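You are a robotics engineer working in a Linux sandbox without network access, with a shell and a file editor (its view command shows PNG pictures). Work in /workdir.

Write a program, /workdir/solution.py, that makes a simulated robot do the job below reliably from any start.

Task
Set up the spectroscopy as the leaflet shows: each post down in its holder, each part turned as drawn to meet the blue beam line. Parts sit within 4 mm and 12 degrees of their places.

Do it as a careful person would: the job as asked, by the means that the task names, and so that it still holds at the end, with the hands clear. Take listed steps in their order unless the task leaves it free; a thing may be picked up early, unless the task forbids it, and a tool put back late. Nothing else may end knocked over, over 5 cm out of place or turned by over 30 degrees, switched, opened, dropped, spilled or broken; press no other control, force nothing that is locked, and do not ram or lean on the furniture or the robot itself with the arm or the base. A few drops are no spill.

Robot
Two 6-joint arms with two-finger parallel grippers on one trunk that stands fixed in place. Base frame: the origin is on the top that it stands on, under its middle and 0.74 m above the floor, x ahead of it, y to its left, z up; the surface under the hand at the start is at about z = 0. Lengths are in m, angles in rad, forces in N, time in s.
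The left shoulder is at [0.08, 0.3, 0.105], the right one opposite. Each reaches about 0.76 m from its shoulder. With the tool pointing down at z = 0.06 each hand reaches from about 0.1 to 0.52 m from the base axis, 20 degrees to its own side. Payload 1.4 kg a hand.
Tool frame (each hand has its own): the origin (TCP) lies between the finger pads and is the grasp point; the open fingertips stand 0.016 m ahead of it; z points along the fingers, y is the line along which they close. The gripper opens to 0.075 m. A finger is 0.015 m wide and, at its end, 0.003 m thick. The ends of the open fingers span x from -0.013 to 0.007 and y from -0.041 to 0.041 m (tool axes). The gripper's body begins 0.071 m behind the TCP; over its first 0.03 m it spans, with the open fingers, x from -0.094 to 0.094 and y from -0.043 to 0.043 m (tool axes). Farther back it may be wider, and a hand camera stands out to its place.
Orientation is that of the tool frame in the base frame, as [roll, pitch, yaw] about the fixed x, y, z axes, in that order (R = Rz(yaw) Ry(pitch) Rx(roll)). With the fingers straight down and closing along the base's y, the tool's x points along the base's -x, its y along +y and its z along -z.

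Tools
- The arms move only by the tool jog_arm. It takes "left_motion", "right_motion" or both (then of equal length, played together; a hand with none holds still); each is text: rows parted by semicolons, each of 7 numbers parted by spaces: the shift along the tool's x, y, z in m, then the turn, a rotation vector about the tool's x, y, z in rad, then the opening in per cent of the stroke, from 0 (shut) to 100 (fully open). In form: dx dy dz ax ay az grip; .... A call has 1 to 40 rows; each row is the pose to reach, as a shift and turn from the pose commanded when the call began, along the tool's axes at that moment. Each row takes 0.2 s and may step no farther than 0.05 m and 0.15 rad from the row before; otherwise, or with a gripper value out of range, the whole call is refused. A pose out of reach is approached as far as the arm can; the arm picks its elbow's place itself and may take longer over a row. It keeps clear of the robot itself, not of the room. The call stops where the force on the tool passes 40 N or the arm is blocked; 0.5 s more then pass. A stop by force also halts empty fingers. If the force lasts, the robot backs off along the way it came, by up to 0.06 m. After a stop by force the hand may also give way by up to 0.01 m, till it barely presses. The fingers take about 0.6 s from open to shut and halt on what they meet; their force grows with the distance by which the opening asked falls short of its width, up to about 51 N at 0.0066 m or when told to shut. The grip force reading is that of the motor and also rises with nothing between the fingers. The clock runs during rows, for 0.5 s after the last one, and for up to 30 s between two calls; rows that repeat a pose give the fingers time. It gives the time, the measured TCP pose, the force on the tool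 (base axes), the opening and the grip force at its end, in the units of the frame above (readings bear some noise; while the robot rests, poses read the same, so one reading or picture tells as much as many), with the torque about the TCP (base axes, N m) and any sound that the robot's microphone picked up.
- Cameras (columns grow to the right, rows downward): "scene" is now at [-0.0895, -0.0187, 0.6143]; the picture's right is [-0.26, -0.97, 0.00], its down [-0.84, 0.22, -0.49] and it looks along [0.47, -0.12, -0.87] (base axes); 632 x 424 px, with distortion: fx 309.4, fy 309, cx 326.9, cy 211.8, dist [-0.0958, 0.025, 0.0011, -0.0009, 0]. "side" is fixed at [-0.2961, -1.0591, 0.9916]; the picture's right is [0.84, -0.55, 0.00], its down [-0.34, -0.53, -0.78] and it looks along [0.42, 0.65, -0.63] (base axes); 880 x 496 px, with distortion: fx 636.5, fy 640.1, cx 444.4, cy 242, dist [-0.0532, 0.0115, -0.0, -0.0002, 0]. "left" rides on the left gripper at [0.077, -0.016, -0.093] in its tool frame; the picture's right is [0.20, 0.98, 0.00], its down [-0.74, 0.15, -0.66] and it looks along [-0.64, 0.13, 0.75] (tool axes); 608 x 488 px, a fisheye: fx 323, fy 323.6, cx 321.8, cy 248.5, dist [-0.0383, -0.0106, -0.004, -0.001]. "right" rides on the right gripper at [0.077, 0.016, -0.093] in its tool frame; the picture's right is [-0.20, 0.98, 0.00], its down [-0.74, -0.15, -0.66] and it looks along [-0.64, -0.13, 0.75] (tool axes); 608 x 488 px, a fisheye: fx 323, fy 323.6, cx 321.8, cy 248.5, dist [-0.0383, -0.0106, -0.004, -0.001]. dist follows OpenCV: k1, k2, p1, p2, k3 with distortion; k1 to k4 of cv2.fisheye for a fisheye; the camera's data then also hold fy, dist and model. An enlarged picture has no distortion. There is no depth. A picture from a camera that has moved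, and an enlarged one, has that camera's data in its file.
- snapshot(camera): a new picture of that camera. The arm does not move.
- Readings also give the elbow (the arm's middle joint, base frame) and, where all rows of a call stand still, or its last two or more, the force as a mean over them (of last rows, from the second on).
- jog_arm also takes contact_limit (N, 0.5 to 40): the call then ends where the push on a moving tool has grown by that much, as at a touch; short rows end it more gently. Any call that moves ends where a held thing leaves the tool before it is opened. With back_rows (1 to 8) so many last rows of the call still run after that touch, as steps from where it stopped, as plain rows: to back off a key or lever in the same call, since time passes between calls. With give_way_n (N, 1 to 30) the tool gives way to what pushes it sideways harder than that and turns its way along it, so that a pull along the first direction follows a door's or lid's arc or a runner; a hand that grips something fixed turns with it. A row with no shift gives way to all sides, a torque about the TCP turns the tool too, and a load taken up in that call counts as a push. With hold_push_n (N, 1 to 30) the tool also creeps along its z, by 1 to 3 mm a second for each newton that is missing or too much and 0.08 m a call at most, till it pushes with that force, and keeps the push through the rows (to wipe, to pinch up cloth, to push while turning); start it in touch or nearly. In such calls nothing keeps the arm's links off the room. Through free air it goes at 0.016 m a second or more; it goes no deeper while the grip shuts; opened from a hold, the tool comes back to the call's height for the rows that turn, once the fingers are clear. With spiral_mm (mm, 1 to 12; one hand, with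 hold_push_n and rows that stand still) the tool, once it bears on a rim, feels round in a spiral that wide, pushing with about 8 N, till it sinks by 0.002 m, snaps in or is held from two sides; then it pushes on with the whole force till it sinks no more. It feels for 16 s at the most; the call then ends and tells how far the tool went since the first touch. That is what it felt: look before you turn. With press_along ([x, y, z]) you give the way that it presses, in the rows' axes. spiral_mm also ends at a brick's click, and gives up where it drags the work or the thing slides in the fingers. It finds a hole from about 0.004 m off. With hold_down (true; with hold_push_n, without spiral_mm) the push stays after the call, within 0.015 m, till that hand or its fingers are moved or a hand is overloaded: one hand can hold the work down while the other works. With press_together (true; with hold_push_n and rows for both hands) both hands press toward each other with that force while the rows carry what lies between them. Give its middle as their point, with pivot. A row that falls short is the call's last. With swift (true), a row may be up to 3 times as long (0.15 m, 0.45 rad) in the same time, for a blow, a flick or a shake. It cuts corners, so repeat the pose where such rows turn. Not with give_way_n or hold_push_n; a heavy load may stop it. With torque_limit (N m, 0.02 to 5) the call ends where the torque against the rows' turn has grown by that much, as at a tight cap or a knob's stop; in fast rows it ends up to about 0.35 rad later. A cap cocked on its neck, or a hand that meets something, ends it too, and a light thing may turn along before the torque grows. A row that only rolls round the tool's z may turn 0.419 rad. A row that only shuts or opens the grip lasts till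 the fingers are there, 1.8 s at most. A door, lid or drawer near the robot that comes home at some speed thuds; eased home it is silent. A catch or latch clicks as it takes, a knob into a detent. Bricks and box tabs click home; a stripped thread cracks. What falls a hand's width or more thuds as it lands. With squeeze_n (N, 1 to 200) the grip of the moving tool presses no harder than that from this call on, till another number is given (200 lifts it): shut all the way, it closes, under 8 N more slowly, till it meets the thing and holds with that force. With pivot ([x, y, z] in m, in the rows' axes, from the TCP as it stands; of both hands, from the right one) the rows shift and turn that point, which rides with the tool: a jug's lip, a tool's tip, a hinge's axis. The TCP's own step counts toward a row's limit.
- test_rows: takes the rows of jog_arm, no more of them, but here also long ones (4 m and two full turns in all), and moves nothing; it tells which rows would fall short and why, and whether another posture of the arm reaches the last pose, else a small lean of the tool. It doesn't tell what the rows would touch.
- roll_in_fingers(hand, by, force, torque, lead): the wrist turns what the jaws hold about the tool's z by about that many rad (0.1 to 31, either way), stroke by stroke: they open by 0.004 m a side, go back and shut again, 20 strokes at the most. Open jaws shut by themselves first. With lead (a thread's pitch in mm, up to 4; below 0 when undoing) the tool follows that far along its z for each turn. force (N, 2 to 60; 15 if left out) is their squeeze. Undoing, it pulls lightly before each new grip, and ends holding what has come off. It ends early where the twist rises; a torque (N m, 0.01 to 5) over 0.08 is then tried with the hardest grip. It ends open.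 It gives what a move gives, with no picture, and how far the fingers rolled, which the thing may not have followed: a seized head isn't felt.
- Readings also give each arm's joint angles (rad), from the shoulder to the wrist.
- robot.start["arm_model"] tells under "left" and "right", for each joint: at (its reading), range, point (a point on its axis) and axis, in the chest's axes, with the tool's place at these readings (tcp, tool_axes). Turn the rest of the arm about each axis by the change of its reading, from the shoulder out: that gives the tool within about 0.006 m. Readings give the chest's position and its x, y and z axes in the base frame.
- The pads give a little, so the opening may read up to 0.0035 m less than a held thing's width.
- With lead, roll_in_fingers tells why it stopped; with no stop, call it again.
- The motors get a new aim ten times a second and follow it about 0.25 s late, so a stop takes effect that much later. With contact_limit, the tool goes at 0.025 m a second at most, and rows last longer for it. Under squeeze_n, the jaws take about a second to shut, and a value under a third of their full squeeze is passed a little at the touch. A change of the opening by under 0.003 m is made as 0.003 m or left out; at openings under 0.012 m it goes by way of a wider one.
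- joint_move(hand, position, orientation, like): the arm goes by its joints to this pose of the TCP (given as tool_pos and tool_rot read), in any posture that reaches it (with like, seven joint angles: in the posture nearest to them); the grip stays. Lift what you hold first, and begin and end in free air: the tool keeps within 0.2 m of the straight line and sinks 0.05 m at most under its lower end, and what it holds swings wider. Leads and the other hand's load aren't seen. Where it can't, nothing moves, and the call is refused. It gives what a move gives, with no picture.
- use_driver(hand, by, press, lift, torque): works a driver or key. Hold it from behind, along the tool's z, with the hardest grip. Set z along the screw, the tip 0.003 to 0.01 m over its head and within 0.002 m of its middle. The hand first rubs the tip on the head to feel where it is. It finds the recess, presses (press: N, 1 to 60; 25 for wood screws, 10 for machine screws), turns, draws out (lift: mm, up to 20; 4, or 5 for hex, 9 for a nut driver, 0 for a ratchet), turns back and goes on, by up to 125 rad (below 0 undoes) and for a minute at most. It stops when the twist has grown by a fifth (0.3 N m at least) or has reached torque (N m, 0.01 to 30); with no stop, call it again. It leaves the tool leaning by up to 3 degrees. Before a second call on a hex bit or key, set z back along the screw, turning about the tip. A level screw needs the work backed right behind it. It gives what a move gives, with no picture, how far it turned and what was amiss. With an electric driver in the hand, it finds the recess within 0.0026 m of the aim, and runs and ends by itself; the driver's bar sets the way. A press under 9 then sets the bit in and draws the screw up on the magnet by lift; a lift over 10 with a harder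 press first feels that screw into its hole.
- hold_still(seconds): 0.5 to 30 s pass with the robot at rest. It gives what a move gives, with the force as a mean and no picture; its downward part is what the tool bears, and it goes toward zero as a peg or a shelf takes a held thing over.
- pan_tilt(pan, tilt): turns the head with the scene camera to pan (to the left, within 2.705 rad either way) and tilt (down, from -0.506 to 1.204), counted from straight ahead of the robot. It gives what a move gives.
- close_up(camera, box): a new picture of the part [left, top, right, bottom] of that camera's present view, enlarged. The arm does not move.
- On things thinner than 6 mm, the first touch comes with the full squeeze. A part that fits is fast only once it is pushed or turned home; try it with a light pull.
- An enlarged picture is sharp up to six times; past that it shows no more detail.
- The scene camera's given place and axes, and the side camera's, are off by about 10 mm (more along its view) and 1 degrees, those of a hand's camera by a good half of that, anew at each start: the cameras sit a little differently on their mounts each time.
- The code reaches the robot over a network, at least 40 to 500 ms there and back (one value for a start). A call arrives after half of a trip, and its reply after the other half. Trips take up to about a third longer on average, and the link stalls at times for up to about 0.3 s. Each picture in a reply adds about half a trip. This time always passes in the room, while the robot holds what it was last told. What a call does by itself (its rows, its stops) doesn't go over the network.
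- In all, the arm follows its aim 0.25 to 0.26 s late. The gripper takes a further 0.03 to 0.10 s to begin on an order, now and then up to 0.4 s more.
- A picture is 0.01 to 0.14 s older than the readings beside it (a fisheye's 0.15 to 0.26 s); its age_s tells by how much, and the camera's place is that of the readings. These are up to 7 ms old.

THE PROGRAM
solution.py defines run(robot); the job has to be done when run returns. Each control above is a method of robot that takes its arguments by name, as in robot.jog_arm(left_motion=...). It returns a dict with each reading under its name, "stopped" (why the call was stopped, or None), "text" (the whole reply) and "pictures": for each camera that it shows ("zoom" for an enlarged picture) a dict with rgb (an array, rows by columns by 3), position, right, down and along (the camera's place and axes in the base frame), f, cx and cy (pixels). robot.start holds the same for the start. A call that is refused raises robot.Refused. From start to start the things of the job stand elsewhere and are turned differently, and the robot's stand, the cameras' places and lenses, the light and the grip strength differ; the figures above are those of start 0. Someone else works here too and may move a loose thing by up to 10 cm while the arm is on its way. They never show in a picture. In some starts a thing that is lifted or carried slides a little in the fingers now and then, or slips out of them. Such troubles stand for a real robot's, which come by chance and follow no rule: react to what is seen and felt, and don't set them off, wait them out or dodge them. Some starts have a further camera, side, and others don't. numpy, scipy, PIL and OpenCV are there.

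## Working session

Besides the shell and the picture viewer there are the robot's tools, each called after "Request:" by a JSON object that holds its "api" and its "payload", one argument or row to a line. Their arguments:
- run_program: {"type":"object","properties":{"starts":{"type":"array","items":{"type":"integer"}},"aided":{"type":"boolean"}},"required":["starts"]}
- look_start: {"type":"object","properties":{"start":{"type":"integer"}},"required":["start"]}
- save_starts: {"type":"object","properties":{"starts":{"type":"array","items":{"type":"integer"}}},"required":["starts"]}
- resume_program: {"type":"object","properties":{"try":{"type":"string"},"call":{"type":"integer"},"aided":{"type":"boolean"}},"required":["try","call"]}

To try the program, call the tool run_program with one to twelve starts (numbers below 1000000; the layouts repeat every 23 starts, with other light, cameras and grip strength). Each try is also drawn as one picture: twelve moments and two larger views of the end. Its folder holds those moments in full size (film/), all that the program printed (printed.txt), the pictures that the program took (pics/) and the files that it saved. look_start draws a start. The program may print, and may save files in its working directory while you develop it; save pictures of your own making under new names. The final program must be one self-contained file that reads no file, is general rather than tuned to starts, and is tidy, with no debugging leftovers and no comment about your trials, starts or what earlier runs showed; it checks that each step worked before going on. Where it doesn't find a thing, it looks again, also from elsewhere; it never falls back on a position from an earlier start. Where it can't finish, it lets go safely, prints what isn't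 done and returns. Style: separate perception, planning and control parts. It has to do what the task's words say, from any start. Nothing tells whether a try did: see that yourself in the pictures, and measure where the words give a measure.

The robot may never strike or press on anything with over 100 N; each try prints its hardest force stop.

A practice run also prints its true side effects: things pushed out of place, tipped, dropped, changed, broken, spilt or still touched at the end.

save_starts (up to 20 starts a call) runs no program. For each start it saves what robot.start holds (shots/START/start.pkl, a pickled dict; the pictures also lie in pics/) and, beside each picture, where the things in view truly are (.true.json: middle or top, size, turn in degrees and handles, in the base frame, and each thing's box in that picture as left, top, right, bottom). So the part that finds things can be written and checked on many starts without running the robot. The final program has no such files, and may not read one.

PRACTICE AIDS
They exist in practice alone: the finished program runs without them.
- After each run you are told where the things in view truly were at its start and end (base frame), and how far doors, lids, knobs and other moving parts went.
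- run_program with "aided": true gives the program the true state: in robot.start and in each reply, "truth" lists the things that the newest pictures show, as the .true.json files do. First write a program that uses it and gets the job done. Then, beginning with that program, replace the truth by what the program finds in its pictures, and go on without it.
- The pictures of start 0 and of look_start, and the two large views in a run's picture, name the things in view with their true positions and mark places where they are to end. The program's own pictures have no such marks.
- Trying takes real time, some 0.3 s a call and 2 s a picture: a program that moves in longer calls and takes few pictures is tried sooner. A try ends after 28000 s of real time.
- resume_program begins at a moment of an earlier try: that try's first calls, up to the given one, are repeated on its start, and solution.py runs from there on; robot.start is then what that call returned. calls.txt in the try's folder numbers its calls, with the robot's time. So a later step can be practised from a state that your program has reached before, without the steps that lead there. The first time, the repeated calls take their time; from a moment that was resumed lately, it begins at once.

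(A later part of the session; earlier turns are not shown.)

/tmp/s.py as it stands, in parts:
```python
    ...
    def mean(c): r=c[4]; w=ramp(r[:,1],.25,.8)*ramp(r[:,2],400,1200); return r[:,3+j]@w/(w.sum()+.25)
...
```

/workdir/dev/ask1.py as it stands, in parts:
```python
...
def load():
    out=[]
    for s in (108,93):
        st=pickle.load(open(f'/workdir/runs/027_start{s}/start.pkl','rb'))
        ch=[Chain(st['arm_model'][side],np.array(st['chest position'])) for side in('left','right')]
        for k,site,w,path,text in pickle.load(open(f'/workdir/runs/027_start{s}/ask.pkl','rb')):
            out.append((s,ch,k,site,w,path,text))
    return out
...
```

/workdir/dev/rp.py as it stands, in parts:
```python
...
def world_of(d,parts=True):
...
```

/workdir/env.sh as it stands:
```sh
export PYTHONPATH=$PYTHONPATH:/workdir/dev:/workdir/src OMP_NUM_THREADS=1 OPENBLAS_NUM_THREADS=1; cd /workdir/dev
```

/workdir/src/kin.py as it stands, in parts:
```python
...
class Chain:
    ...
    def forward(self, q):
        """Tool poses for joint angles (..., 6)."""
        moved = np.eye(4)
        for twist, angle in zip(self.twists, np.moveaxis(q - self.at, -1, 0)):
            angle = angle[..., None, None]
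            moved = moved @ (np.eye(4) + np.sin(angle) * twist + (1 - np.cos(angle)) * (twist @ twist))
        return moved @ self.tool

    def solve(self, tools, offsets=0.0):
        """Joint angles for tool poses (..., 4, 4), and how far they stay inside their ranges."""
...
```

```bash
cd /workdir; . ./env.sh; cat ../src/kin.py; cat > /tmp/n3.py <<'EOF'
from t8 import *
np.set_printoptions(precision=3,suppress=True,linewidth=200)
d='/workdir/runs/030_start119'; arms,W=world_of(d)
M=pickle.load(open(d+'/moves.pkl','rb'))
print(arms[0].chain.limits.T)
for k in range(350,358):
    side,start,lead,path,leads,q,held,F,w=M[k]; a=arms[side=='right']
    print(k,'aim',path[-1],'q-aim',(q-path[-1])*1e3,a.chain.solve(a.chain.forward(path[-1]))[1])
EOF
python /tmp/n3.py; sed -n '/35[0-9]/p' /dev/null; ls ../runs/030_start119 | grep -v "^v"
```

```text
from geom import *
#--
# ======================================================================
# Kinematics of one arm
# ======================================================================

class Chain:
    """Base yaw, three pitch joints, a side joint and a roll; sizes come from the arm model."""

    def __init__(self, model, chest):
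        used = [i for i, axis in enumerate(model["axis"]) if np.any(axis)]
        self.used = used
        self.at = np.array(model["at"], float)[used]
        self.limits = np.array(model["range"], float)[used]
        self.points = np.array(model["point"], float)[used] + chest
        self.axes = unit(np.array(model["axis"], float)[used])
        left, _, right = np.linalg.svd(np.array(model["tool_axes"], float).T)
        self.tool = pose(np.array(model["tcp"]) + chest, left @ right)
        self.sense = float(np.sign(self.axes[0, 2]))
        self.base = self.points[0] * (1, 1, 0)
        p, roll_axis = self.points, self.tool[:3, 2]
        wrist = p[5] + roll_axis * np.dot(p[4] - p[5], roll_axis)
        self.shoulder = np.array([np.linalg.norm((p[1] - p[0])[:2]), p[1, 2]])
        self.lengths = [np.linalg.norm(b - a) for a, b in ((p[1], p[2]), (p[2], p[3]), (p[3], wrist))]
        self.crank = angle_between(p[2] - p[1], p[3] - p[2]) - self.at[2]
        self.wrist_in_tool = apply(inverse(self.tool), wrist)
        self.twists = np.zeros((6, 4, 4))
        self.twists[:, :3, :3] = np.cross(np.eye(3), self.axes[:, None])
        self.twists[:, :3, 3] = np.cross(self.points, self.axes)

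    def forward(self, q):
        """Tool poses for joint angles (..., 6)."""
        moved = np.eye(4)
        for twist, angle in zip(self.twists, np.moveaxis(q - self.at, -1, 0)):
            angle = angle[..., None, None]
            moved = moved @ (np.eye(4) + np.sin(angle) * twist + (1 - np.cos(angle)) * (twist @ twist))
        return moved @ self.tool

    def solve(self, tools, offsets=0.0):
        """Joint angles for tool poses (..., 4, 4), and how far they stay inside their ranges."""
        tools = np.asarray(tools)
        along, across = tools[..., :3, 2], tools[..., :3, 0]
        wrist = tools[..., :3, 3] + tools[..., :3, :3] @ self.wrist_in_tool - self.base
        azimuth = np.arctan2(wrist[..., 1], wrist[..., 0])
        out = np.stack([np.cos(azimuth), np.sin(azimuth), 0 * azimuth], -1)
        normal = np.cross(Z, out)
        side = np.arcsin(np.clip((along * normal).sum(-1), -1, 1))
        pitch = np.arctan2((along * out).sum(-1), along[..., 2]) % (2 * np.pi)
        upper, fore, last = self.lengths
        r = np.hypot(wrist[..., 0], wrist[..., 1]) - last * np.sin(pitch) - self.shoulder[0]
        z = wrist[..., 2] - last * np.cos(pitch) - self.shoulder[1]
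        cosine = (r * r + z * z - upper ** 2 - fore ** 2) / (2 * upper * fore)
        bend = np.arccos(np.clip(cosine, -1, 1))
        lift = np.arctan2(r, z) - np.arctan2(fore * np.sin(bend), upper + fore * np.cos(bend))
        unrolled = np.cos(pitch)[..., None] * out - np.sin(pitch)[..., None] * Z
        roll = np.arctan2((np.cross(unrolled, across) * along).sum(-1), (unrolled * across).sum(-1))
        q = np.stack([self.sense * azimuth, lift, bend - self.crank, pitch - lift - bend + self.crank,
                      np.pi / 2 - self.sense * side, self.sense * roll], -1) - offsets
        margin = np.minimum(q - self.limits[:, 0], self.limits[:, 1] - q).min(-1)
        margin = np.minimum(margin, 2 * np.hypot(wrist[..., 0], wrist[..., 1]) - 0.07)
        return q, np.minimum(margin, np.where(cosine < 1, bend - 0.25, 0.75 - cosine))

    def skeleton(self, q):
        """Shoulder, elbow, wrist joint and wrist centre for joint angles (..., 6)."""
        azimuth = self.sense * q[..., 0]
        out = np.stack([np.cos(azimuth), np.sin(azimuth), 0 * azimuth], -1)
        points = [self.base + self.shoulder[0] * out + self.shoulder[1] * Z]
        slopes = (q[..., 1], q[..., 1] + q[..., 2] + self.crank, q[..., 1:4].sum(-1))
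        for length, slope in zip(self.lengths, slopes):
            points.append(points[-1] + length * (np.sin(slope)[..., None] * out + np.cos(slope)[..., None] * Z))
        return np.stack(points, -2)
[[-2.583 -1.536  0.035 -1.536  0.035 -2.059]
 [ 3.019  2.059  3.054  1.536  3.107  2.059]]
350 aim [0.176 0.507 1.071 1.406 1.565 1.737] q-aim [  0.058   0.636 -13.851  -4.11    2.643   5.922] 0.13002231947125864
351 aim [0.173 0.556 1.062 1.41  1.563 1.738] q-aim [ -0.415   0.6     7.143 -14.093   2.698  -9.783] 0.12555322633196342
352 aim [0.173 0.556 1.062 1.41  1.563 1.738] q-aim [ 2.692  1.645 -4.687 -9.948  1.243  2.754] 0.12555322633145494
353 aim [0.173 0.556 1.062 1.41  1.563 1.738] q-aim [ -1.995   0.255   5.035 -10.693  -2.502  -0.733] 0.12555322633147314
354 aim [0.173 0.532 1.251 1.249 1.562 1.742] q-aim [ -1.198 -28.423 -10.991  36.74   -7.868   5.75 ] 0.2863004052391145
355 aim [0.172 0.511 1.152 1.366 1.554 1.747] q-aim [-0.573 -3.574  2.983 37.14  -0.199  3.127] 0.16941771333226585
356 aim [ 0.238  0.391  1.069  1.351  1.319 -1.218] q-aim [ -0.909   9.141 -11.931  11.449   2.947  -0.081] 0.1847469764234866
357 aim [ 0.24   0.501  1.066  1.349  1.311 -1.325] q-aim [ -1.617   7.297 -15.433  11.586   2.142   2.225] 0.18665146955600553
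calls.txt
film
film.png
log.txt
moves.pkl
pics
printed.txt
solution.py
standpoints.pkl
start.pkl
world0.pkl
world21.pkl
```

```bash
cd /workdir; . ./env.sh; cat > j4.py <<'EOF'
import glob,pickle,numpy as np
np.set_printoptions(precision=2,suppress=True,linewidth=200)
R=[]
for f in sorted(glob.glob('/workdir/runs/0[23]*/moves.pkl')):
    for k,m in enumerate(pickle.load(open(f,'rb'))):
        if len(m)==9:
            side,start,lead,path,leads,q,held,F,w=m
            if len(path)>5 and np.abs(leads[-1]).max()<1e-6: R.append((f.split('/')[-2],k,side,path[-1],q,held,w))
A=np.array([r[3] for r in R]); Q=np.array([r[4] for r in R]); print(len(R))
for lo,hi in ((1.0,1.2),(1.2,1.3),(1.3,1.35),(1.35,1.4),(1.4,1.45),(1.45,1.55)):
    row=[]
    for a,b in zip(np.arange(-2.1,2.1,.35),np.arange(-1.75,2.2,.35)):
        s=(A[:,3]>=lo)&(A[:,3]<hi)&(A[:,5]>=a)&(A[:,5]<b)
        row.append('%5.1f(%3d)'%((Q[s,3]-A[s,3]).mean()*1e3,s.sum()) if s.any() else '     -    ')
    print(lo,' '.join(row))
for r in R:
    if r[3][3]>1.36 and r[4][3]-r[3][3]<-.009: print(r[0],r[1],r[2][0],r[3],(r[4]-r[3])*1e3,r[5])
EOF
python j4.py | head -70
```

```text
13681
1.0   1.8(139)   1.1(264)   0.8(282)   1.5(277)   2.1(330)   0.7(154)   1.4(256)   1.6(308)   2.2(510)   1.5(499)   1.1(334)   0.8(249)
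1.2   0.3(206)   2.1(268)  -0.1(180)   0.4(208)   0.2(280)   0.7(106)  -0.0(143)   0.7(242)   0.7(484)   1.0(330)   0.5(238)   2.7(110)
1.3   0.5(138)   0.1(202)  -0.1(106)   0.2(120)  -0.1(161)   0.1( 26)  -1.2( 57)   1.4( 58)  -0.1(168)   1.0( 67)   1.5(110)  -0.3(127)
1.35   0.3( 96)  -0.1(170)  -1.3( 47)  -0.1( 85)  -0.0( 88)  -0.3( 41)  -1.8( 56)   0.1( 94)   0.5(127)   1.6(107)   3.7(126)   0.0(106)
1.4   1.1( 29)   0.7( 67)   0.7( 64)  15.7( 22)   0.1( 48)  -3.8( 22)   3.4( 12)  -2.7( 48)   0.3( 82)   0.2(144)  -2.4(114)   0.0( 56)
1.45   3.1( 12)   0.6( 15)   2.1( 14)   0.2( 14)  -0.4(  7)   0.6( 12) -22.1( 13)  -2.2( 33)  -1.5( 15)  -0.6( 28)  -5.1( 27)   0.2(  5)
022_start69 285 r [-0.77  0.65  1.07  1.37  1.84  1.49] [ -2.85  -6.31  22.53 -11.58 -12.79   0.69] False
022_start69 467 r [-1.1   0.15  2.37  1.49  1.22  0.36] [  1.84   1.28  -1.25 -16.58   3.32  -0.16] True
022_start70 27 r [ 0.94  0.61  1.19  1.37  2.26 -1.65] [  8.57   2.41  14.13 -15.35  10.15  -0.28] True
022_start70 87 l [-0.27  0.81  0.67  1.38  1.37 -0.75] [ -3.23  -7.28  16.26 -10.09  -7.07  -5.23] False
022_start70 273 r [ 0.85 -0.6   2.28  1.41  1.72  1.13] [ 5.21  4.17 -2.47 -9.41  1.43 10.26] False
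022_start76 70 l [0.64 0.   1.75 1.36 1.57 0.6 ] [  0.63  -5.06  17.5  -11.78  -0.69  -1.34] True
022_start76 363 l [ 0.13  0.25  1.46  1.39  1.6  -1.46] [  3.81  -5.56  -6.03 -11.4   -6.42   0.78] False
022_start77 362 l [ 0.19 -0.63  2.27  1.46  1.56  1.05] [ -1.68   1.71  13.8  -10.93   5.72  -2.83] True
022_start91 2 r [ 0.61 -0.07  1.62  1.4   1.42 -1.72] [  6.3    7.32   3.26 -10.57   0.24   4.03] False
022_start91 299 l [0.7  0.23 1.69 1.42 1.37 0.73] [  1.41  13.01  15.71 -12.85   4.4    0.59] True
022_start91 300 l [0.7  0.23 1.69 1.42 1.37 0.73] [  2.73  -3.03  13.85 -12.23   6.47   3.08] True
022_start91 302 l [0.71 0.22 1.7  1.42 1.37 0.74] [-11.06 -15.4  -18.3  -20.49  36.57  -7.25] True
023_start114 30 l [0.11 0.19 2.01 1.42 1.36 0.38] [  2.34   2.23   4.77 -21.03   6.1   -2.07] True
023_start114 813 r [-0.41  0.58  1.4   1.41  1.62 -0.08] [ -0.15  13.23   4.54 -14.77   0.29   0.08] True
023_start72 400 r [ 0.4   0.67  0.83  1.39  1.52 -0.08] [ 12.07   2.37  23.68 -11.01   3.03  -2.89] False
023_start72 427 l [ 0.44  0.72  0.84  1.44  1.39 -1.18] [  1.    -7.27  25.63 -11.58  -0.44   1.59] True
023_start74 98 r [ 0.21  0.31  1.88  1.45  1.74 -0.23] [ -0.42   2.41   2.66 -16.78  -4.08  -2.78] True
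023_start74 133 r [ 0.08  0.97  0.6   1.41  1.35 -0.81] [  2.23 -11.5   47.33 -25.56   6.5    6.  ] True
023_start78 88 r [-1.41  0.18  1.87  1.36  1.57  0.06] [ -2.59   0.07   3.54 -15.96  -2.07  -4.3 ] True
023_start80 77 r [-0.09  0.24  1.97  1.43  1.36  0.38] [ -0.99   1.9    0.47 -17.39   3.65  -1.91] True
023_start80 190 r [0.87 0.66 0.96 1.38 1.79 0.98] [ -2.87  -7.06  16.42 -14.86  -2.23  -2.92] True
023_start80 215 r [0.87 0.66 0.96 1.4  1.81 1.06] [ 0.31 -6.17  7.74 -9.15 -2.22 -1.05] True
023_start80 231 r [0.88 0.66 0.96 1.42 1.81 1.1 ] [-2.6  -1.3   6.28 -9.67 -5.24  0.71] True
023_start80 257 r [0.88 0.66 0.95 1.43 1.82 1.15] [  2.39  -6.38  14.5  -10.84   1.75  -3.16] True
023_start80 263 r [0.87 0.67 0.94 1.41 1.81 1.04] [  1.19  -5.71  12.76 -10.05   0.46  -0.09] True
023_start80 268 r [0.88 0.64 1.   1.37 1.8  0.98] [-1.64 -6.54 15.84 -9.08 -0.8  -1.67] True
023_start80 274 r [0.88 0.67 0.95 1.39 1.8  0.98] [ -2.51  -3.18   9.99 -11.19  -2.55   1.57] True
023_start80 283 r [0.89 0.7  0.89 1.44 1.81 1.02] [ -0.38  -8.9   18.19 -14.4   -0.59  -1.45] True
023_start80 291 r [0.89 0.7  0.89 1.46 1.82 1.11] [ -3.51  -1.74   5.36 -11.86  -6.63  -1.14] True
023_start80 307 r [0.87 0.69 0.95 1.43 1.83 1.22] [  1.05 -27.79  11.93 -10.16   0.22  -0.89] True
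023_start80 318 r [-0.13 -0.56  2.08  1.48  1.83  1.56] [-25.72 -15.75  -0.41  -9.66  -7.39 -31.31] False
023_start81 203 r [-0.68  0.12  1.81  1.43  1.72 -0.51] [  1.21   4.59  10.05 -17.76  -4.68   1.61] True
023_start94 166 r [ 0.98  0.74  0.79  1.39  1.45 -0.44] [-1.88 -7.07 12.36 -9.8  -1.1   0.34] True
024_start82 304 r [-1.1  -0.4   2.2   1.37  1.56  1.07] [  3.93  -7.91  19.31 -11.77   2.09   3.82] True
024_start83 133 r [ 0.11 -0.47  1.99  1.43  1.63 -1.31] [ -0.79  13.49 -40.49 -10.95   5.32  -9.49] False
024_start83 144 r [-0.46 -0.11  1.85  1.37  2.03 -1.11] [ 4.84  3.07 -6.58 -9.04 -8.42  3.47] False
024_start83 169 r [ 0.71 -0.04  1.73  1.4   2.14 -0.26] [ 1.83  1.3  -8.22 -9.65 -2.85  0.46] False
024_start83 400 l [-0.81  0.22  1.66  1.46  1.48  0.5 ] [  0.67   6.73  10.04 -14.81   3.44   4.27] True
024_start84 14 l [0.49 0.49 1.15 1.42 1.12 1.5 ] [  1.03  -5.12  18.8  -15.26  -2.33   1.48] False
024_start84 222 l [0.81 0.77 0.57 1.48 1.56 0.02] [ -0.73  25.56 -52.75 -10.64   0.53  -1.09] True
024_start84 295 r [0.5  0.06 1.9  1.41 1.4  0.68] [ -4.3    0.27  12.47 -13.83   3.61  -3.91] True
024_start84 483 l [ 1.22  0.08  1.62  1.39  2.12 -0.63] [  0.61  -0.55   7.78 -10.31   4.14   0.81] False
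024_start85 301 l [-1.75  0.04  2.21  1.48  1.25  0.13] [ 257.36  204.09  184.48 -276.93 -388.43    7.47] False
024_start85 316 l [0.07 0.26 1.46 1.45 1.31 1.55] [  0.8   -3.1   14.94 -11.73  20.57   2.13] True
024_start85 326 l [0.15 0.25 1.42 1.49 1.48 1.64] [-0.56 -8.92  4.92 -9.2  -5.88 -3.48] False
024_start85 397 l [-0.22  0.08  1.93  1.43  0.83  1.16] [ -2.11   0.46   0.46 -10.06  19.26   2.17] True
024_start86 103 r [-1.03  0.63  1.16  1.37  1.58 -0.41] [ -1.24   3.71  10.79 -10.14  -0.31   0.76] True
024_start86 187 r [0.17 0.34 1.29 1.4  1.77 0.84] [ -1.67  -5.01   8.47 -13.28   0.24   1.65] False
024_start87 318 l [-0.    0.55  1.09  1.52  1.35  1.45] [ 28.65  22.8  101.56 -62.09  33.77  15.61] False
024_start87 319 l [-0.06  0.22  1.25  1.42  1.47  1.45] [  40.37  -25.53  188.88 -257.24  128.     16.57] False
024_start87 576 l [ 1.11  0.8   0.93  1.39  1.3  -1.26] [  4.91  -9.57  32.02 -15.78  -8.03   0.15] False
024_start87 581 l [ 1.13  0.82  0.91  1.37  1.3  -1.23] [  0.38  -2.02  22.93 -11.58   0.13  -3.86] True
024_start87 629 l [ 0.35 -0.28  1.93  1.41  1.81 -1.78] [-2.18 -0.34  2.15 -9.64  1.39 -6.96] False
024_start88 122 r [0.25 0.31 1.41 1.44 1.6  0.5 ] [ -1.32   6.37   6.28 -12.73  -0.    -1.39] True
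024_start88 336 r [1.71 0.67 1.21 1.41 2.38 1.78] [  4.22  -7.47  23.64 -17.56  -0.94 -12.92] False
024_start89 141 r [0.45 0.41 1.49 1.4  0.78 1.39] [  0.94  -6.97   3.96 -18.73  32.62  -3.62] True
025_start103 29 r [-0.09  0.22  1.97  1.44  1.37  0.38] [ -3.19   0.28   2.09 -22.1    2.57  -0.35] True
025_start103 172 l [ 0.58  0.58  0.93  1.39  1.5  -0.25] [  1.44  -5.28  11.83 -10.62   3.03   2.9 ] True
025_start103 343 l [-0.24  0.8   0.89  1.38  1.07  1.77] [  0.61  -2.45  14.56 -14.74  -0.4    5.04] False
025_start103 362 l [ 1.68  0.43  1.32  1.38  2.16 -1.53] [ -0.8  -10.49   4.77 -10.09  10.78  -5.04] False
025_start107 14 l [0.48 0.49 1.15 1.42 1.12 1.5 ] [  3.6    5.8   12.32 -10.68  -2.52  -0.44] False
025_start107 367 r [0.51 0.06 1.9  1.41 1.4  0.69] [  4.25  -1.14  11.44 -13.2    4.49   1.8 ] True
025_start107 640 l [-0.41  0.    2.35  1.49  0.62  0.75] [ -0.32  -1.9    0.51 -24.02   5.48 -12.63] TrueException ignored on flushing sys.stdout:
BrokenPipeError: [Errno 32] Broken pipe
```

```bash
cd /workdir; . ./env.sh; cat > j4b.py <<'EOF'
import glob,pickle,numpy as np
np.set_printoptions(precision=2,suppress=True,linewidth=200)
for f in sorted(glob.glob('/workdir/runs/0[23]*/moves.pkl')):
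    M=pickle.load(open(f,'rb')); run=[]
    for k,m in enumerate(M):
        if len(m)!=9: break
        side,start,lead,path,leads,q,held,F,w=m
        if run and run[-1][1]==side and np.abs(path[-1]-run[-1][2]).max()<.004 and len(path)>5: run.append((k,side,path[-1],q,held,w))
        else:
            if len(run)>=3:
                s=sum(r[3]-r[2] for r in run[1:])*1e3
                if np.abs(s[3:]).max()>20 : print(f.split('/')[-2],run[0][0],run[0][1][0],len(run),run[0][2],s.round(),run[0][4],round(run[0][5]*1e3))
            run=[(k,side,path[-1],q,held,w)]
EOF
python j4b.py | head -70
```

```text
022_start73 412 r 4 [ 1.27  0.01  2.15  0.95  1.58 -1.82] [ -1. -20. -17.  28.  21.   3.] True 35
022_start77 290 l 3 [0.94 0.39 1.34 1.18 1.79 0.97] [  0.   8.   3. -21.  19.   5.] True 25
022_start91 298 l 3 [0.7  0.23 1.69 1.42 1.37 0.73] [  4.  10.  30. -25.  11.   4.] True 25
023_start72 40 l 3 [ 2.18 -0.42  2.51  0.96  2.7  -1.6 ] [  4.  17. -10.  20.  -2.  26.] True 51
023_start72 50 l 3 [ 2.18 -0.41  2.51  0.95  2.72 -1.6 ] [ 7. -0.  2. 19. -1. 28.] True 51
023_start79 197 r 3 [ 0.53 -0.18  2.59  0.44  0.23  1.87] [  3.   0.  -4. -34.  -3.  34.] True 51
023_start79 224 r 3 [ 0.51 -0.15  2.58  0.47  0.2   1.82] [ -4.  -4.   8. -25.  -2.  15.] True 51
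023_start80 120 l 4 [1.2  0.78 0.96 0.91 2.84 1.07] [  1.   6.  20. -43.   9. -20.] True 50
023_start81 39 l 4 [0.04 0.33 1.99 0.61 0.26 1.74] [ -2.   6.  -2.  22.   2. -21.] True 51
024_start85 296 l 4 [ 0.16 -0.44  2.37  1.42  1.76 -0.85] [  3.  -6.  -6. 267.  21.  36.] False 28
024_start87 139 r 4 [-0.4   0.13  2.36  1.05  0.83  1.07] [   3. -235.  -99.   88.    0.    1.] False 60
024_start87 274 l 3 [-0.02  0.52  1.33  1.37  1.28  1.49] [ -3. -23. -15.  33. -64.  -3.] True 20
024_start87 279 l 3 [-0.    0.53  1.32  1.37  1.3   1.51] [ -6. -18. -27.  35. -24. -10.] True 20
024_start87 284 l 3 [-0.03  0.52  1.34  1.37  1.3   1.5 ] [  4.   4. -22.  11. -64.   4.] True 20
024_start87 289 l 3 [-0.02  0.55  1.31  1.38  1.31  1.5 ] [ -1. -10. -30.  43. -42. -17.] True 20
024_start87 296 l 3 [0.02 0.51 1.3  1.39 1.35 1.52] [  1. -14. -12.  33. -21.  -7.] True 20
024_start87 311 l 3 [0.03 0.55 1.25 1.42 1.35 1.48] [ -8.  -4. -11.  33.  18. -11.] True 20
024_start88 239 r 3 [0.47 0.18 1.66 1.34 1.61 2.06] [-16.   7.  -5.   7.  -2. -31.] True 20
024_start88 248 r 3 [0.48 0.17 1.66 1.34 1.61 2.06] [-15.   3.  -9.   6.  -1. -27.] True 20
030_start113 215 l 4 [1.34 0.72 0.98 0.59 2.52 0.71] [ -2.  14. -16.  20. -10.   4.] True 50
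030_start119 351 l 3 [0.17 0.56 1.06 1.41 1.56 1.74] [  1.   2.   0. -21.  -1.   2.] False 26
```

```bash
cd /workdir; . ./env.sh; cat > j4c.py <<'EOF'
import glob,pickle,numpy as np
np.set_printoptions(precision=1,suppress=True,linewidth=200)
for f in sorted(glob.glob('/workdir/runs/0[23][045]*/moves.pkl')):
    M=pickle.load(open(f,'rb'))
    for s in ('left','right'):
        E=np.array([m[5]-m[3][-1] for m in M if len(m)==9 and m[0]==s and len(m[3]) in (8,9) and np.abs(m[4][-1]).max()<1e-6 and np.abs(m[4][0]).max()<.012])*1e3
        if len(E)>10: print(f.split('/')[-2],s[0],len(E),'mad',np.median(np.abs(E),0),'p90',np.percentile(np.abs(E),90,axis=0))
EOF
python j4c.py | tail -32
```

```text
025_start103 l 42 mad [1.2 2.3 2.8 3.9 1.1 2.5] p90 [ 2.3  4.7  8.7 10.6  3.8  5.9]
025_start103 r 64 mad [1.2 2.7 2.5 2.6 1.5 1.6] p90 [2.9 5.4 6.2 6.9 3.7 4. ]
025_start107 l 71 mad [1.1 1.5 2.9 2.4 1.4 1.9] p90 [ 2.7  3.8 10.4  6.7  3.3  5.2]
025_start107 r 137 mad [1.1 1.6 2.5 3.1 1.9 1.9] p90 [2.6 5.1 6.4 8.5 4.6 4.5]
025_start108 l 56 mad [1.2 1.2 2.5 3.2 1.4 2.1] p90 [2.9 3.9 6.1 5.9 4.2 4.3]
025_start108 r 49 mad [0.9 1.6 3.5 3.5 1.5 1.6] p90 [ 3.   7.1 10.8  8.5  3.8  3.9]
025_start110 l 89 mad [1.2 1.5 2.1 2.8 1.8 1.9] p90 [3.  4.3 6.7 6.1 3.8 4.2]
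025_start110 r 13 mad [1.1 3.4 1.5 1.7 1.5 1.7] p90 [2.2 4.6 6.  6.5 3.6 4.9]
025_start112 l 29 mad [1.  1.  1.7 2.1 1.9 2.6] p90 [2.3 3.4 3.2 5.  3.5 4.2]
025_start112 r 35 mad [1.  2.2 2.3 2.6 1.8 1.9] p90 [2.3 4.6 5.5 5.2 4.4 4.4]
025_start117 l 36 mad [1.  1.7 2.4 1.6 1.5 1.2] p90 [2.7 5.1 6.  5.4 3.  4.1]
025_start117 r 40 mad [0.8 2.4 3.1 2.9 1.4 2.2] p90 [2.4 5.  8.2 9.  3.4 8. ]
025_start137 l 66 mad [1.1 1.7 2.3 2.4 1.6 1.6] p90 [2.9 3.9 5.4 6.6 3.8 4.9]
025_start137 r 31 mad [1.  1.5 3.2 3.4 1.5 1.1] p90 [2.8 4.3 8.  7.3 3.1 4.1]
025_start93 l 53 mad [1.2 2.2 4.1 2.7 1.3 1.9] p90 [ 2.9  8.2 10.6  9.   3.2  5.4]
025_start93 r 55 mad [1.6 2.6 2.5 2.8 1.5 2.8] p90 [3.1 5.7 5.9 7.7 3.  7.4]
030_start113 l 53 mad [1.9 2.  2.1 1.6 1.8 1.9] p90 [5.4 6.1 9.6 7.2 6.8 5.7]
030_start113 r 83 mad [1.7 2.1 3.2 2.5 1.4 2.6] p90 [4.3 4.9 8.9 7.3 3.6 5.9]
030_start115 l 28 mad [0.9 1.9 2.3 2.6 1.3 1.7] p90 [3.  3.5 6.2 7.6 4.6 5.3]
030_start115 r 123 mad [1.4 2.1 1.9 2.2 1.3 2.8] p90 [3.5 4.4 5.1 5.4 3.  5.6]
030_start116 l 35 mad [2.  2.5 2.  2.  1.4 2.1] p90 [3.5 6.5 6.2 5.  4.5 4.6]
030_start116 r 103 mad [1.3 1.7 3.  4.3 1.6 2.1] p90 [3.3 6.  7.7 7.2 3.5 5. ]
030_start119 l 76 mad [1.3 2.1 2.7 2.8 1.7 2.4] p90 [2.8 5.2 8.1 7.  4.2 7.1]
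030_start119 r 49 mad [1.  2.3 3.3 2.6 1.6 2.3] p90 [2.8 5.4 6.7 6.1 3.7 6.2]
030_start130 l 67 mad [1.3 2.3 2.7 3.4 1.6 2. ] p90 [ 3.3  5.1 14.1  8.2  3.7  4.2]
030_start130 r 41 mad [1.2 2.  2.2 2.  0.9 1.7] p90 [2.9 4.1 4.1 4.4 3.  4.7]
030_start131 l 41 mad [0.8 1.2 2.2 3.  1.6 2.1] p90 [2.4 4.  6.5 6.  2.9 6.6]
030_start131 r 62 mad [1.1 1.9 3.3 3.  1.2 2. ] p90 [3.2 5.6 8.8 8.6 4.3 5. ]
030_start133 l 77 mad [1.3 2.5 3.3 2.6 1.5 1.8] p90 [4.1 6.7 8.9 8.3 4.1 5.3]
030_start133 r 12 mad [1.7 2.7 2.4 2.7 1.3 1.5] p90 [4.6 4.7 7.4 8.9 3.5 6.8]
030_start140 l 39 mad [1.1 2.  2.5 2.3 1.2 1.9] p90 [3.2 5.3 6.7 4.8 3.9 5.1]
030_start140 r 56 mad [1.2 2.2 2.8 2.5 1.4 1.7] p90 [ 2.6  6.1 10.8  7.8  3.4  4.9]
```

```bash
cd /workdir; . ./env.sh; (JIG=9 SEED=1 timeout 560 python t8.py 0 1 2 3 4 5 6 7 8 9 10 > /tmp/a.txt 2>&1 &) ; JIG=9 SEED=1 timeout 560 python t8.py 11 12 13 14 15 16 17 18 19 20 21 22 > /tmp/b.txt 2>&1; sleep 5; cat /tmp/a.txt /tmp/b.txt | cut -c1-200
```

```text
L 0 seed 1 transfers 15 10s  mirr crad cube mirr* mirr mirr* mirr dete* dete cube cell wave coll jack iris
L 1 seed 1 transfers 18 11s  mirr* mirr crad cube mirr* mirr* mirr dete cube* cube cell mirr* mirr* mirr iris wave coll jack
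L 2 seed 1 transfers 16 4s  mirr crad cube mirr* mirr dete cube cell mirr* mirr* mirr iris wave coll jack* jack
L 3 seed 1 transfers 16 4s  mirr* mirr crad cube mirr* mirr mirr* mirr* mirr dete cube cell iris wave coll jack
L 4 seed 1 transfers 17 3s  mirr crad cube mirr* mirr mirr* mirr dete* dete cube cell* cell iris wave coll jack* jack
L 5 seed 1 transfers 16 7s  mirr* mirr crad cube mirr* mirr mirr* mirr* mirr dete cube cell iris wave coll jack
L 6 seed 1 transfers 18 9s  cube* mirr* mirr crad cube* cube mirr* mirr mirr* mirr* mirr dete cube cell iris wave coll jack
L 7 seed 1 transfers 17 5s  mirr* mirr crad* crad cube mirr* mirr mirr* mirr dete cube cell iris wave coll jack* jack
L 8 seed 1 transfers 15 4s  mirr crad cube mirr* mirr mirr* mirr* mirr dete cube cell iris wave coll jack
L 9 seed 1 transfers 17 7s  mirr* mirr crad* crad cube mirr* mirr mirr* mirr* mirr dete cube cell iris wave coll jack
L 10 seed 1 transfers 19 10s  mirr* mirr* mirr crad cube mirr* mirr* mirr mirr* mirr* mirr dete cube cell iris wave coll* coll jack
L 11 seed 1 transfers 15 9s  mirr crad cube mirr* mirr mirr* mirr dete cube cell iris wave coll* coll jack
L 12 seed 1 transfers 18 6s  mirr* mirr crad cube mirr* mirr* mirr dete* dete cube cell mirr* mirr* mirr iris wave coll jack
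L 13 seed 1 transfers 16 3s  mirr* mirr crad cube mirr* mirr mirr* mirr* mirr dete cube cell iris wave coll jack
L 14 seed 1 transfers 19 15s  mirr* mirr* mirr crad cube mirr* mirr* mirr mirr* mirr* mirr dete cube cell iris wave coll* coll jack
L 15 seed 1 transfers 21 15s  mirr* mirr* mirr crad cube mirr* mirr* mirr mirr* mirr* mirr dete* dete cube* cube cell iris wave coll* coll jack
L 16 seed 1 transfers 21 6s  cell* wave* mirr* mirr crad cube mirr* mirr dete* dete cube cell mirr* mirr iris* iris wave* wave coll jack* jack
L 17 seed 1 transfers 18 9s  mirr* mirr crad cube mirr* mirr mirr* mirr dete cube cell iris wave* wave coll* coll~ coll jack
L 18 seed 1 transfers 18 5s  mirr crad cube mirr* mirr* mirr dete* dete cube cell mirr* mirr* mirr iris wave coll jack* jack
L 19 seed 1 transfers 16 4s  mirr crad cube mirr* mirr dete cube cell mirr* mirr* mirr iris wave coll jack* jack
L 20 seed 1 transfers 18 4s  mirr* mirr crad mirr* mirr cube* cube mirr* mirr dete cube cell iris* iris wave coll* coll jack
L 21 seed 1 transfers 16 6s  mirr crad cube mirr* mirr* mirr dete cube cell mirr* mirr* mirr iris wave coll jack
L 22 seed 1 transfers 17 6s  mirr* mirr* mirr crad cube mirr dete* dete cube cell mirr* mirr* mirr iris wave coll jack
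```

```bash
cd /workdir; rm -rf src_bak12; cp -r src src_bak12; cp dev/wrapper.py solution.py; cat solution.py
```

```text
import os; os.environ['OMP_NUM_THREADS']=os.environ['OPENBLAS_NUM_THREADS']='1'
import sys; sys.path[:0]=['/workdir/dev','/workdir/src']
import tracer, job, builtins
def run(robot):
    job.print=lambda *a:(builtins.print(*a),tracer.log('PRINT',*a))
    tracer.pickle.dump({k:v for k,v in robot.start.items() if k!='pictures'},open('start.pkl','wb'))
    try: job.run(robot)
    finally: tracer.finish()
```

Request:
{"api": "run_program", "payload": {
  "starts": [138,139,153,159,142,154,158,148]
}}

```text
start 138: the program ran to its end; ended at 1380 s after 750 calls; force stops 0; side effects: none; picture: runs/031_start138/film.png
truly, at the start (base frame, m): spectroscopy breadboard middle [0.283, -0.108, 0.028], turned 12.0 degrees; cell cradle middle [0.566, 0.136, 0.036], turned -91.0 degrees; red mirror middle [0.455, 0.279, 0.022], turned 169.0 degrees; cube table middle [0.213, 0.138, 0.035], turned 149.0 degrees; red mirror middle [0.361, -0.296, 0.022], turned -50.0 degrees; green detector middle [0.578, -0.434, 0.053], turned -3.0 degrees; blue collimator middle [0.329, 0.29, 0.046], turned -154.0 degrees; gold waveplate middle [0.081, 0.176, 0.048], turned -23.0 degrees; black iris middle [0.137, -0.319, 0.051], turned -92.0 degrees; red mirror middle [0.153, -0.457, 0.022], turned 133.0 degrees; polarising cube middle [0.292, -0.527, 0.01], turned -100.0 degrees; vapour cell middle [0.356, -0.624, 0.013], turned -130.0 degrees; heater jacket middle [0.479, -0.548, 0.016], turned 121.0 degrees; optics stand middle [0.375, 0.135, 0.013], turned -90.0 degrees; cell rest middle [0.29, -0.425, 0.007], turned -90.0 degrees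; optics stand middle [0.408, -0.417, 0.013], turned -90.0 degrees
truly, at the end (base frame, m): spectroscopy breadboard middle [0.283, -0.108, 0.028], turned 12.0 degrees; cell cradle middle [0.227, -0.046, 0.061], turned -168.0 degrees; red mirror middle [0.386, 0.007, 0.074], turned -33.0 degrees; cube table middle [0.309, -0.029, 0.061], turned 102.0 degrees; red mirror middle [0.138, -0.064, 0.074], turned 101.0 degrees; green detector middle [0.323, -0.097, 0.078], turned -168.0 degrees; blue collimator middle [0.181, -0.203, 0.072], turned 102.0 degrees; gold waveplate middle [0.26, -0.186, 0.074], turned -79.0 degrees; black iris middle [0.335, -0.171, 0.076], turned -78.0 degrees; red mirror middle [0.424, -0.173, 0.074], turned -124.0 degrees; polarising cube middle [0.309, -0.029, 0.101], turned 12.0 degrees; vapour cell middle [0.228, -0.046, 0.102], turned 12.0 degrees; heater jacket middle [0.228, -0.046, 0.103], turned -168.0 degrees
All parts are set up.

start 139: the program ran to its end; ended at 1288 s after 744 calls; force stops 0; side effects: none; picture: runs/031_start139/film.png
truly, at the start (base frame, m): spectroscopy breadboard middle [0.303, 0.034, 0.028], turned 177.0 degrees; cell cradle middle [0.158, 0.448, 0.036], turned -17.0 degrees; red mirror middle [0.35, 0.203, 0.022], turned 142.0 degrees; cube table middle [0.536, 0.419, 0.035], turned 62.0 degrees; red mirror middle [0.449, -0.363, 0.022], turned -18.0 degrees; green detector middle [0.252, -0.123, 0.053], turned -144.0 degrees; blue collimator middle [0.208, 0.35, 0.046], turned 20.0 degrees; gold waveplate middle [0.558, 0.323, 0.048], turned -81.0 degrees; black iris middle [0.28, -0.295, 0.051], turned 28.0 degrees; red mirror middle [0.562, -0.204, 0.022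], turned 152.0 degrees; polarising cube middle [0.156, -0.284, 0.01], turned 45.0 degrees; vapour cell middle [0.128, -0.198, 0.013], turned 163.0 degrees; heater jacket middle [0.347, -0.377, 0.016], turned -122.0 degrees; optics stand middle [0.375, 0.335, 0.013], turned -90.0 degrees; optics stand middle [0.423, -0.203, 0.013], turned -89.0 degrees; cell rest middle [0.29, -0.225, 0.007], turned -90.0 degrees
truly, at the end (base frame, m): spectroscopy breadboard middle [0.303, 0.034, 0.028], turned 177.0 degrees; cell cradle middle [0.341, -0.04, 0.061], turned -3.0 degrees; red mirror middle [0.173, -0.051, 0.074], turned 133.0 degrees; cube table middle [0.257, -0.035, 0.061], turned 87.0 degrees; red mirror middle [0.432, -0.045, 0.074], turned -93.0 degrees; green detector middle [0.261, 0.034, 0.078], turned -3.0 degrees; blue collimator middle [0.426, 0.1, 0.072], turned -93.0 degrees; gold waveplate middle [0.345, 0.104, 0.074], turned -94.0 degrees; black iris middle [0.269, 0.108, 0.076], turned 87.0 degrees; red mirror middle [0.183, 0.133, 0.074], turned 43.0 degrees; polarising cube middle [0.257, -0.035, 0.101], turned 177.0 degrees; vapour cell middle [0.341, -0.04, 0.103], turned 178.0 degrees; heater jacket middle [0.341, -0.04, 0.104], turned -3.0 degrees; optics stand middle [0.375, 0.335, 0.013], turned -90.0 degrees
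All parts are set up.

start 153: the program ran to its end; ended at 1602 s after 851 calls; force stops 0; side effects: none; picture: runs/031_start153/film.png
truly, at the start (base frame, m): spectroscopy breadboard middle [0.307, 0.077, 0.028], turned -91.0 degrees; cell cradle middle [0.451, 0.329, 0.04], turned -89.0 degrees; red mirror middle [0.344, 0.492, 0.022], turned -171.0 degrees; cube table middle [0.472, 0.194, 0.035], turned -92.0 degrees; red mirror middle [0.196, -0.252, 0.022], turned -170.0 degrees; green detector middle [0.204, -0.152, 0.053], turned -100.0 degrees; blue collimator middle [0.621, 0.373, 0.046], turned -49.0 degrees; gold waveplate middle [0.524, 0.332, 0.048], turned 168.0 degrees; black iris middle [0.303, -0.345, 0.051], turned 98.0 degrees; red mirror middle [0.194, -0.385, 0.022], turned 59.0 degrees; polarising cube middle [0.456, -0.078, 0.01], turned -81.0 degrees; vapour cell middle [0.296, -0.217, 0.02], turned -116.0 degrees; heater jacket middle [0.109, -0.127, 0.016], turned 38.0 degrees; optics stand middle [0.371, 0.328, 0.013], turned -89.0 degrees; optics stand middle [0.408, -0.217, 0.013], turned -90.0 degrees; cell rest middle [0.296, -0.217, 0.007], turned -116.0 degrees
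truly, at the end (base frame, m): spectroscopy breadboard middle [0.307, 0.077, 0.028], turned -91.0 degrees; cell cradle middle [0.38, 0.118, 0.061], turned 88.0 degrees; red mirror middle [0.381, 0.209, 0.074], turned -1.0 degrees; cube table middle [0.379, 0.034, 0.061], turned -89.0 degrees; red mirror middle [0.397, -0.049, 0.074], turned -135.0 degrees; green detector middle [0.309, 0.035, 0.078], turned 89.0 degrees; blue collimator middle [0.237, 0.197, 0.072], turned -1.0 degrees; gold waveplate middle [0.236, 0.116, 0.074], turned 179.0 degrees; black iris middle [0.235, 0.04, 0.076], turned 179.0 degrees; red mirror middle [0.213, -0.046, 0.074], turned 134.0 degrees; polarising cube middle [0.379, 0.034, 0.101], turned -90.0 degrees; vapour cell middle [0.381, 0.118, 0.103], turned -91.0 degrees; heater jacket middle [0.381, 0.118, 0.104], turned -91.0 degrees; optics stand middle [0.371, 0.328, 0.013], turned -89.0 degrees
the hand was held up on its way to the collimator
All parts are set up.

start 159: the program ran to its end; ended at 1393 s after 833 calls; force stops 0; side effects: none; picture: runs/031_start159/film.png
truly, at the start (base frame, m): spectroscopy breadboard middle [0.253, -0.109, 0.028], turned -88.0 degrees; cell cradle middle [0.466, 0.242, 0.036], turned 94.0 degrees; red mirror middle [0.211, 0.363, 0.022], turned -153.0 degrees; cube table middle [0.042, 0.152, 0.035], turned -128.0 degrees; red mirror middle [0.397, -0.308, 0.053], turned -93.0 degrees; green detector middle [0.423, -0.528, 0.053], turned -86.0 degrees; blue collimator middle [0.322, 0.099, 0.046], turned -9.0 degrees; gold waveplate middle [0.084, -0.005, 0.048], turned 47.0 degrees; black iris middle [0.151, -0.376, 0.051], turned -90.0 degrees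; red mirror middle [0.495, -0.352, 0.022], turned 136.0 degrees; polarising cube middle [0.36, -0.495, 0.01], turned -28.0 degrees; vapour cell middle [0.258, -0.492, 0.013], turned -91.0 degrees; heater jacket middle [0.175, -0.456, 0.016], turned -60.0 degrees; optics stand middle [0.325, 0.185, 0.013], turned -90.0 degrees; cell rest middle [0.24, -0.375, 0.007], turned -90.0 degrees; optics stand middle [0.352, -0.349, 0.013], turned -93.0 degrees
truly, at the end (base frame, m): spectroscopy breadboard middle [0.253, -0.109, 0.028], turned -88.0 degrees; cell cradle middle [0.324, -0.066, 0.061], turned 91.0 degrees; red mirror middle [0.165, -0.237, 0.074], turned 136.0 degrees; cube table middle [0.326, -0.15, 0.061], turned -88.0 degrees; red mirror middle [0.322, 0.026, 0.074], turned 1.0 degrees; green detector middle [0.257, -0.151, 0.078], turned 92.0 degrees; blue collimator middle [0.178, 0.008, 0.072], turned 2.0 degrees; gold waveplate middle [0.18, -0.073, 0.074], turned 2.0 degrees; black iris middle [0.182, -0.149, 0.076], turned 2.0 degrees; red mirror middle [0.349, -0.232, 0.074], turned -133.0 degrees; polarising cube middle [0.326, -0.15, 0.101], turned -89.0 degrees; vapour cell middle [0.324, -0.065, 0.102], turned 91.0 degrees; heater jacket middle [0.324, -0.066, 0.103], turned 91.0 degrees; optics stand middle [0.352, -0.349, 0.013], turned -93.0 degrees; cell rest middle [0.24, -0.375, 0.007], turned -90.0 degrees; optics stand middle [0.325, 0.185, 0.013], turned -90.0 degrees
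the mirror slipped out of the fingers
the mirror slipped out of the fingers
All parts are set up.

start 142: the program ran to its end; ended at 1619 s after 1048 calls; force stops 0; side effects: none; picture: runs/031_start142/film.png
truly, at the start (base frame, m): spectroscopy breadboard middle [0.333, 0.228, 0.028], turned -95.0 degrees; cell cradle middle [0.489, 0.568, 0.036], turned 151.0 degrees; red mirror middle [0.113, 0.521, 0.022], turned -49.0 degrees; cube table middle [0.382, 0.451, 0.035], turned -167.0 degrees; red mirror middle [0.365, 0.024, 0.053], turned 99.0 degrees; green detector middle [0.39, -0.142, 0.053], turned -121.0 degrees; blue collimator middle [0.183, 0.451, 0.046], turned -137.0 degrees; gold waveplate middle [0.291, 0.652, 0.048], turned 9.0 degrees; black iris middle [0.485, 0.187, 0.051], turned -90.0 degrees; red mirror middle [0.131, -0.027, 0.022], turned -119.0 degrees; polarising cube middle [0.167, 0.116, 0.01], turned 15.0 degrees; vapour cell middle [0.527, -0.028, 0.013], turned 72.0 degrees; heater jacket middle [0.425, -0.241, 0.016], turned -96.0 degrees; spectroscopy leaflet middle [0.62, 0.262, 0.133], turned -91.0 degrees; optics stand middle [0.375, 0.535, 0.013], turned -90.0 degrees; optics stand middle [0.407, -0.017, 0.013], turned -90.0 degrees
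truly, at the end (base frame, m): spectroscopy breadboard middle [0.333, 0.228, 0.028], turned -95.0 degrees; cell cradle middle [0.409, 0.263, 0.061], turned -97.0 degrees; red mirror middle [0.413, 0.095, 0.074], turned -139.0 degrees; cube table middle [0.401, 0.179, 0.061], turned 85.0 degrees; red mirror middle [0.417, 0.354, 0.074], turned -6.0 degrees; green detector middle [0.331, 0.186, 0.078], turned 84.0 degrees; blue collimator middle [0.273, 0.353, 0.072], turned -6.0 degrees; gold waveplate middle [0.265, 0.273, 0.074], turned -6.0 degrees; black iris middle [0.258, 0.197, 0.076], turned 175.0 degrees; red mirror middle [0.23, 0.112, 0.074], turned 129.0 degrees; polarising cube middle [0.4, 0.179, 0.101], turned -95.0 degrees; vapour cell middle [0.41, 0.263, 0.102], turned -97.0 degrees; heater jacket middle [0.41, 0.263, 0.103], turned 83.0 degrees; spectroscopy leaflet middle [0.62, 0.262, 0.133], turned -91.0 degrees; optics stand middle [0.375, 0.535, 0.013], turned -90.0 degrees
the arm would come too near the robot at the mirror
the arm would come too near the robot at the mirror
the mirror did not go in
the hand was held up with the mirror
there is no free path
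the mirror slipped out of the fingers
the cell lies differently than planned for
All parts are set up.

start 154: the program ran to its end; ended at 1407 s after 850 calls; force stops 0; side effects: none; picture: runs/031_start154/film.png
truly, at the start (base frame, m): spectroscopy breadboard middle [0.265, 0.141, 0.028], turned 177.0 degrees; cell cradle middle [0.188, 0.53, 0.036], turned -26.0 degrees; red mirror middle [0.54, 0.455, 0.022], turned -136.0 degrees; cube table middle [0.292, 0.616, 0.035], turned -160.0 degrees; red mirror middle [0.161, -0.069, 0.022], turned -66.0 degrees; green detector middle [0.419, -0.024, 0.053], turned 173.0 degrees; blue collimator middle [0.455, 0.517, 0.046], turned 91.0 degrees; gold waveplate middle [0.142, 0.358, 0.048], turned -57.0 degrees; black iris middle [0.264, -0.334, 0.051], turned 29.0 degrees; red mirror middle [0.292, -0.04, 0.022], turned 116.0 degrees; polarising cube middle [0.34, -0.22, 0.01], turned 28.0 degrees; vapour cell middle [0.471, 0.168, 0.013], turned 113.0 degrees; heater jacket middle [0.565, -0.161, 0.016], turned 97.0 degrees; optics stand middle [0.375, 0.435, 0.013], turned -90.0 degrees; optics stand middle [0.408, -0.117, 0.013], turned -90.0 degrees; cell rest middle [0.29, -0.125, 0.007], turned -90.0 degrees
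truly, at the end (base frame, m): spectroscopy breadboard middle [0.265, 0.141, 0.028], turned 177.0 degrees; cell cradle middle [0.303, 0.066, 0.061], turned -4.0 degrees; red mirror middle [0.146, 0.239, 0.074], turned 42.0 degrees; cube table middle [0.22, 0.071, 0.061], turned 87.0 degrees; red mirror middle [0.395, 0.061, 0.074], turned -93.0 degrees; green detector middle [0.223, 0.14, 0.078], turned -3.0 degrees; blue collimator middle [0.388, 0.206, 0.072], turned -92.0 degrees; gold waveplate middle [0.307, 0.21, 0.074], turned -94.0 degrees; black iris middle [0.231, 0.215, 0.076], turned 87.0 degrees; red mirror middle [0.136, 0.055, 0.074], turned 132.0 degrees; polarising cube middle [0.22, 0.071, 0.101], turned 176.0 degrees; vapour cell middle [0.303, 0.066, 0.103], turned 177.0 degrees; heater jacket middle [0.304, 0.066, 0.104], turned -4.0 degrees
the cradle lies differently than planned for
the arm would come too near the robot at the waveplate
the hand was held up on its way to the waveplate
the waveplate is not where it was
All parts are set up.

start 158: the program ran to its end; ended at 1329 s after 771 calls; force stops 0; side effects: none; picture: runs/031_start158/film.png
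truly, at the start (base frame, m): spectroscopy breadboard middle [0.304, 0.15, 0.028], turned -129.0 degrees; cell cradle middle [0.192, 0.482, 0.036], turned -74.0 degrees; red mirror middle [0.472, 0.481, 0.052], turned 4.0 degrees; cube table middle [0.644, 0.41, 0.035], turned 162.0 degrees; red mirror middle [0.391, -0.264, 0.022], turned 159.0 degrees; green detector middle [0.55, -0.123, 0.053], turned 1.0 degrees; blue collimator middle [0.312, 0.542, 0.046], turned 179.0 degrees; gold waveplate middle [0.182, 0.398, 0.048], turned -29.0 degrees; black iris middle [0.198, -0.282, 0.051], turned -88.0 degrees; red mirror middle [0.56, -0.247, 0.022], turned -20.0 degrees; polarising cube middle [0.126, -0.069, 0.01], turned 41.0 degrees; vapour cell middle [0.155, -0.179, 0.013], turned 140.0 degrees; heater jacket middle [0.305, -0.225, 0.016], turned 0.0 degrees; optics stand middle [0.408, -0.117, 0.013], turned -90.0 degrees; optics stand middle [0.375, 0.435, 0.013], turned -90.0 degrees; cell rest middle [0.29, -0.125, 0.007], turned -90.0 degrees
truly, at the end (base frame, m): spectroscopy breadboard middle [0.304, 0.15, 0.028], turned -129.0 degrees; cell cradle middle [0.387, 0.137, 0.061], turned 48.0 degrees; red mirror middle [0.444, 0.208, 0.074], turned -40.0 degrees; cube table middle [0.333, 0.072, 0.061], turned -38.0 degrees; red mirror middle [0.154, 0.111, 0.074], turned 96.0 degrees; green detector middle [0.28, 0.116, 0.078], turned 51.0 degrees; blue collimator middle [0.323, 0.288, 0.072], turned -38.0 degrees; gold waveplate middle [0.272, 0.225, 0.074], turned -40.0 degrees; black iris middle [0.224, 0.166, 0.076], turned -39.0 degrees; red mirror middle [0.297, -0.005, 0.074], turned -174.0 degrees; polarising cube middle [0.333,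 0.072, 0.101], turned 52.0 degrees; vapour cell middle [0.387, 0.138, 0.102], turned -131.0 degrees; heater jacket middle [0.386, 0.138, 0.103], turned 49.0 degrees
the mirror is not where it was
All parts are set up.

start 148: the program ran to its end; ended at 1345 s after 812 calls; force stops 0; side effects: none; picture: runs/031_start148/film.png
truly, at the start (base frame, m): spectroscopy breadboard middle [0.249, 0.089, 0.028], turned -169.0 degrees; cell cradle middle [0.455, 0.335, 0.04], turned -90.0 degrees; red mirror middle [0.201, 0.327, 0.022], turned 86.0 degrees; cube table middle [0.539, 0.433, 0.035], turned 120.0 degrees; red mirror middle [0.16, -0.158, 0.022], turned 8.0 degrees; green detector middle [0.475, -0.333, 0.053], turned -2.0 degrees; blue collimator middle [0.376, 0.492, 0.046], turned 169.0 degrees; gold waveplate middle [0.295, 0.29, 0.052], turned -90.0 degrees; black iris middle [0.388, -0.093, 0.051], turned -4.0 degrees; red mirror middle [0.327, -0.138, 0.022], turned -135.0 degrees; polarising cube middle [0.141, -0.242, 0.01], turned -140.0 degrees; vapour cell middle [0.353, -0.455, 0.013], turned -25.0 degrees; heater jacket middle [0.295, -0.321, 0.016], turned -73.0 degrees; optics stand middle [0.375, 0.335, 0.013], turned -90.0 degrees; optics stand middle [0.408, -0.217, 0.013], turned -90.0 degrees; cell rest middle [0.29, -0.225, 0.007], turned -90.0 degrees
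truly, at the end (base frame, m): spectroscopy breadboard middle [0.249, 0.089, 0.028], turned -169.0 degrees; cell cradle middle [0.304, 0.027, 0.061], turned 11.0 degrees; red mirror middle [0.144, -0.026, 0.074], turned 147.0 degrees; cube table middle [0.222, 0.01, 0.061], turned 101.0 degrees; red mirror middle [0.394, 0.044, 0.074], turned -78.0 degrees; green detector middle [0.208, 0.078, 0.078], turned 12.0 degrees; blue collimator middle [0.352, 0.182, 0.072], turned -79.0 degrees; gold waveplate middle [0.273, 0.167, 0.074], turned 101.0 degrees; black iris middle [0.198, 0.152, 0.076], turned -78.0 degrees; red mirror middle [0.109, 0.155, 0.074], turned 56.0 degrees; polarising cube middle [0.222, 0.01, 0.101], turned 11.0 degrees; vapour cell middle [0.304, 0.026, 0.103], turned 11.0 degrees; heater jacket middle [0.304, 0.026, 0.104], turned 11.0 degrees; optics stand middle [0.375, 0.335, 0.013], turned -90.0 degrees
All parts are set up.
```

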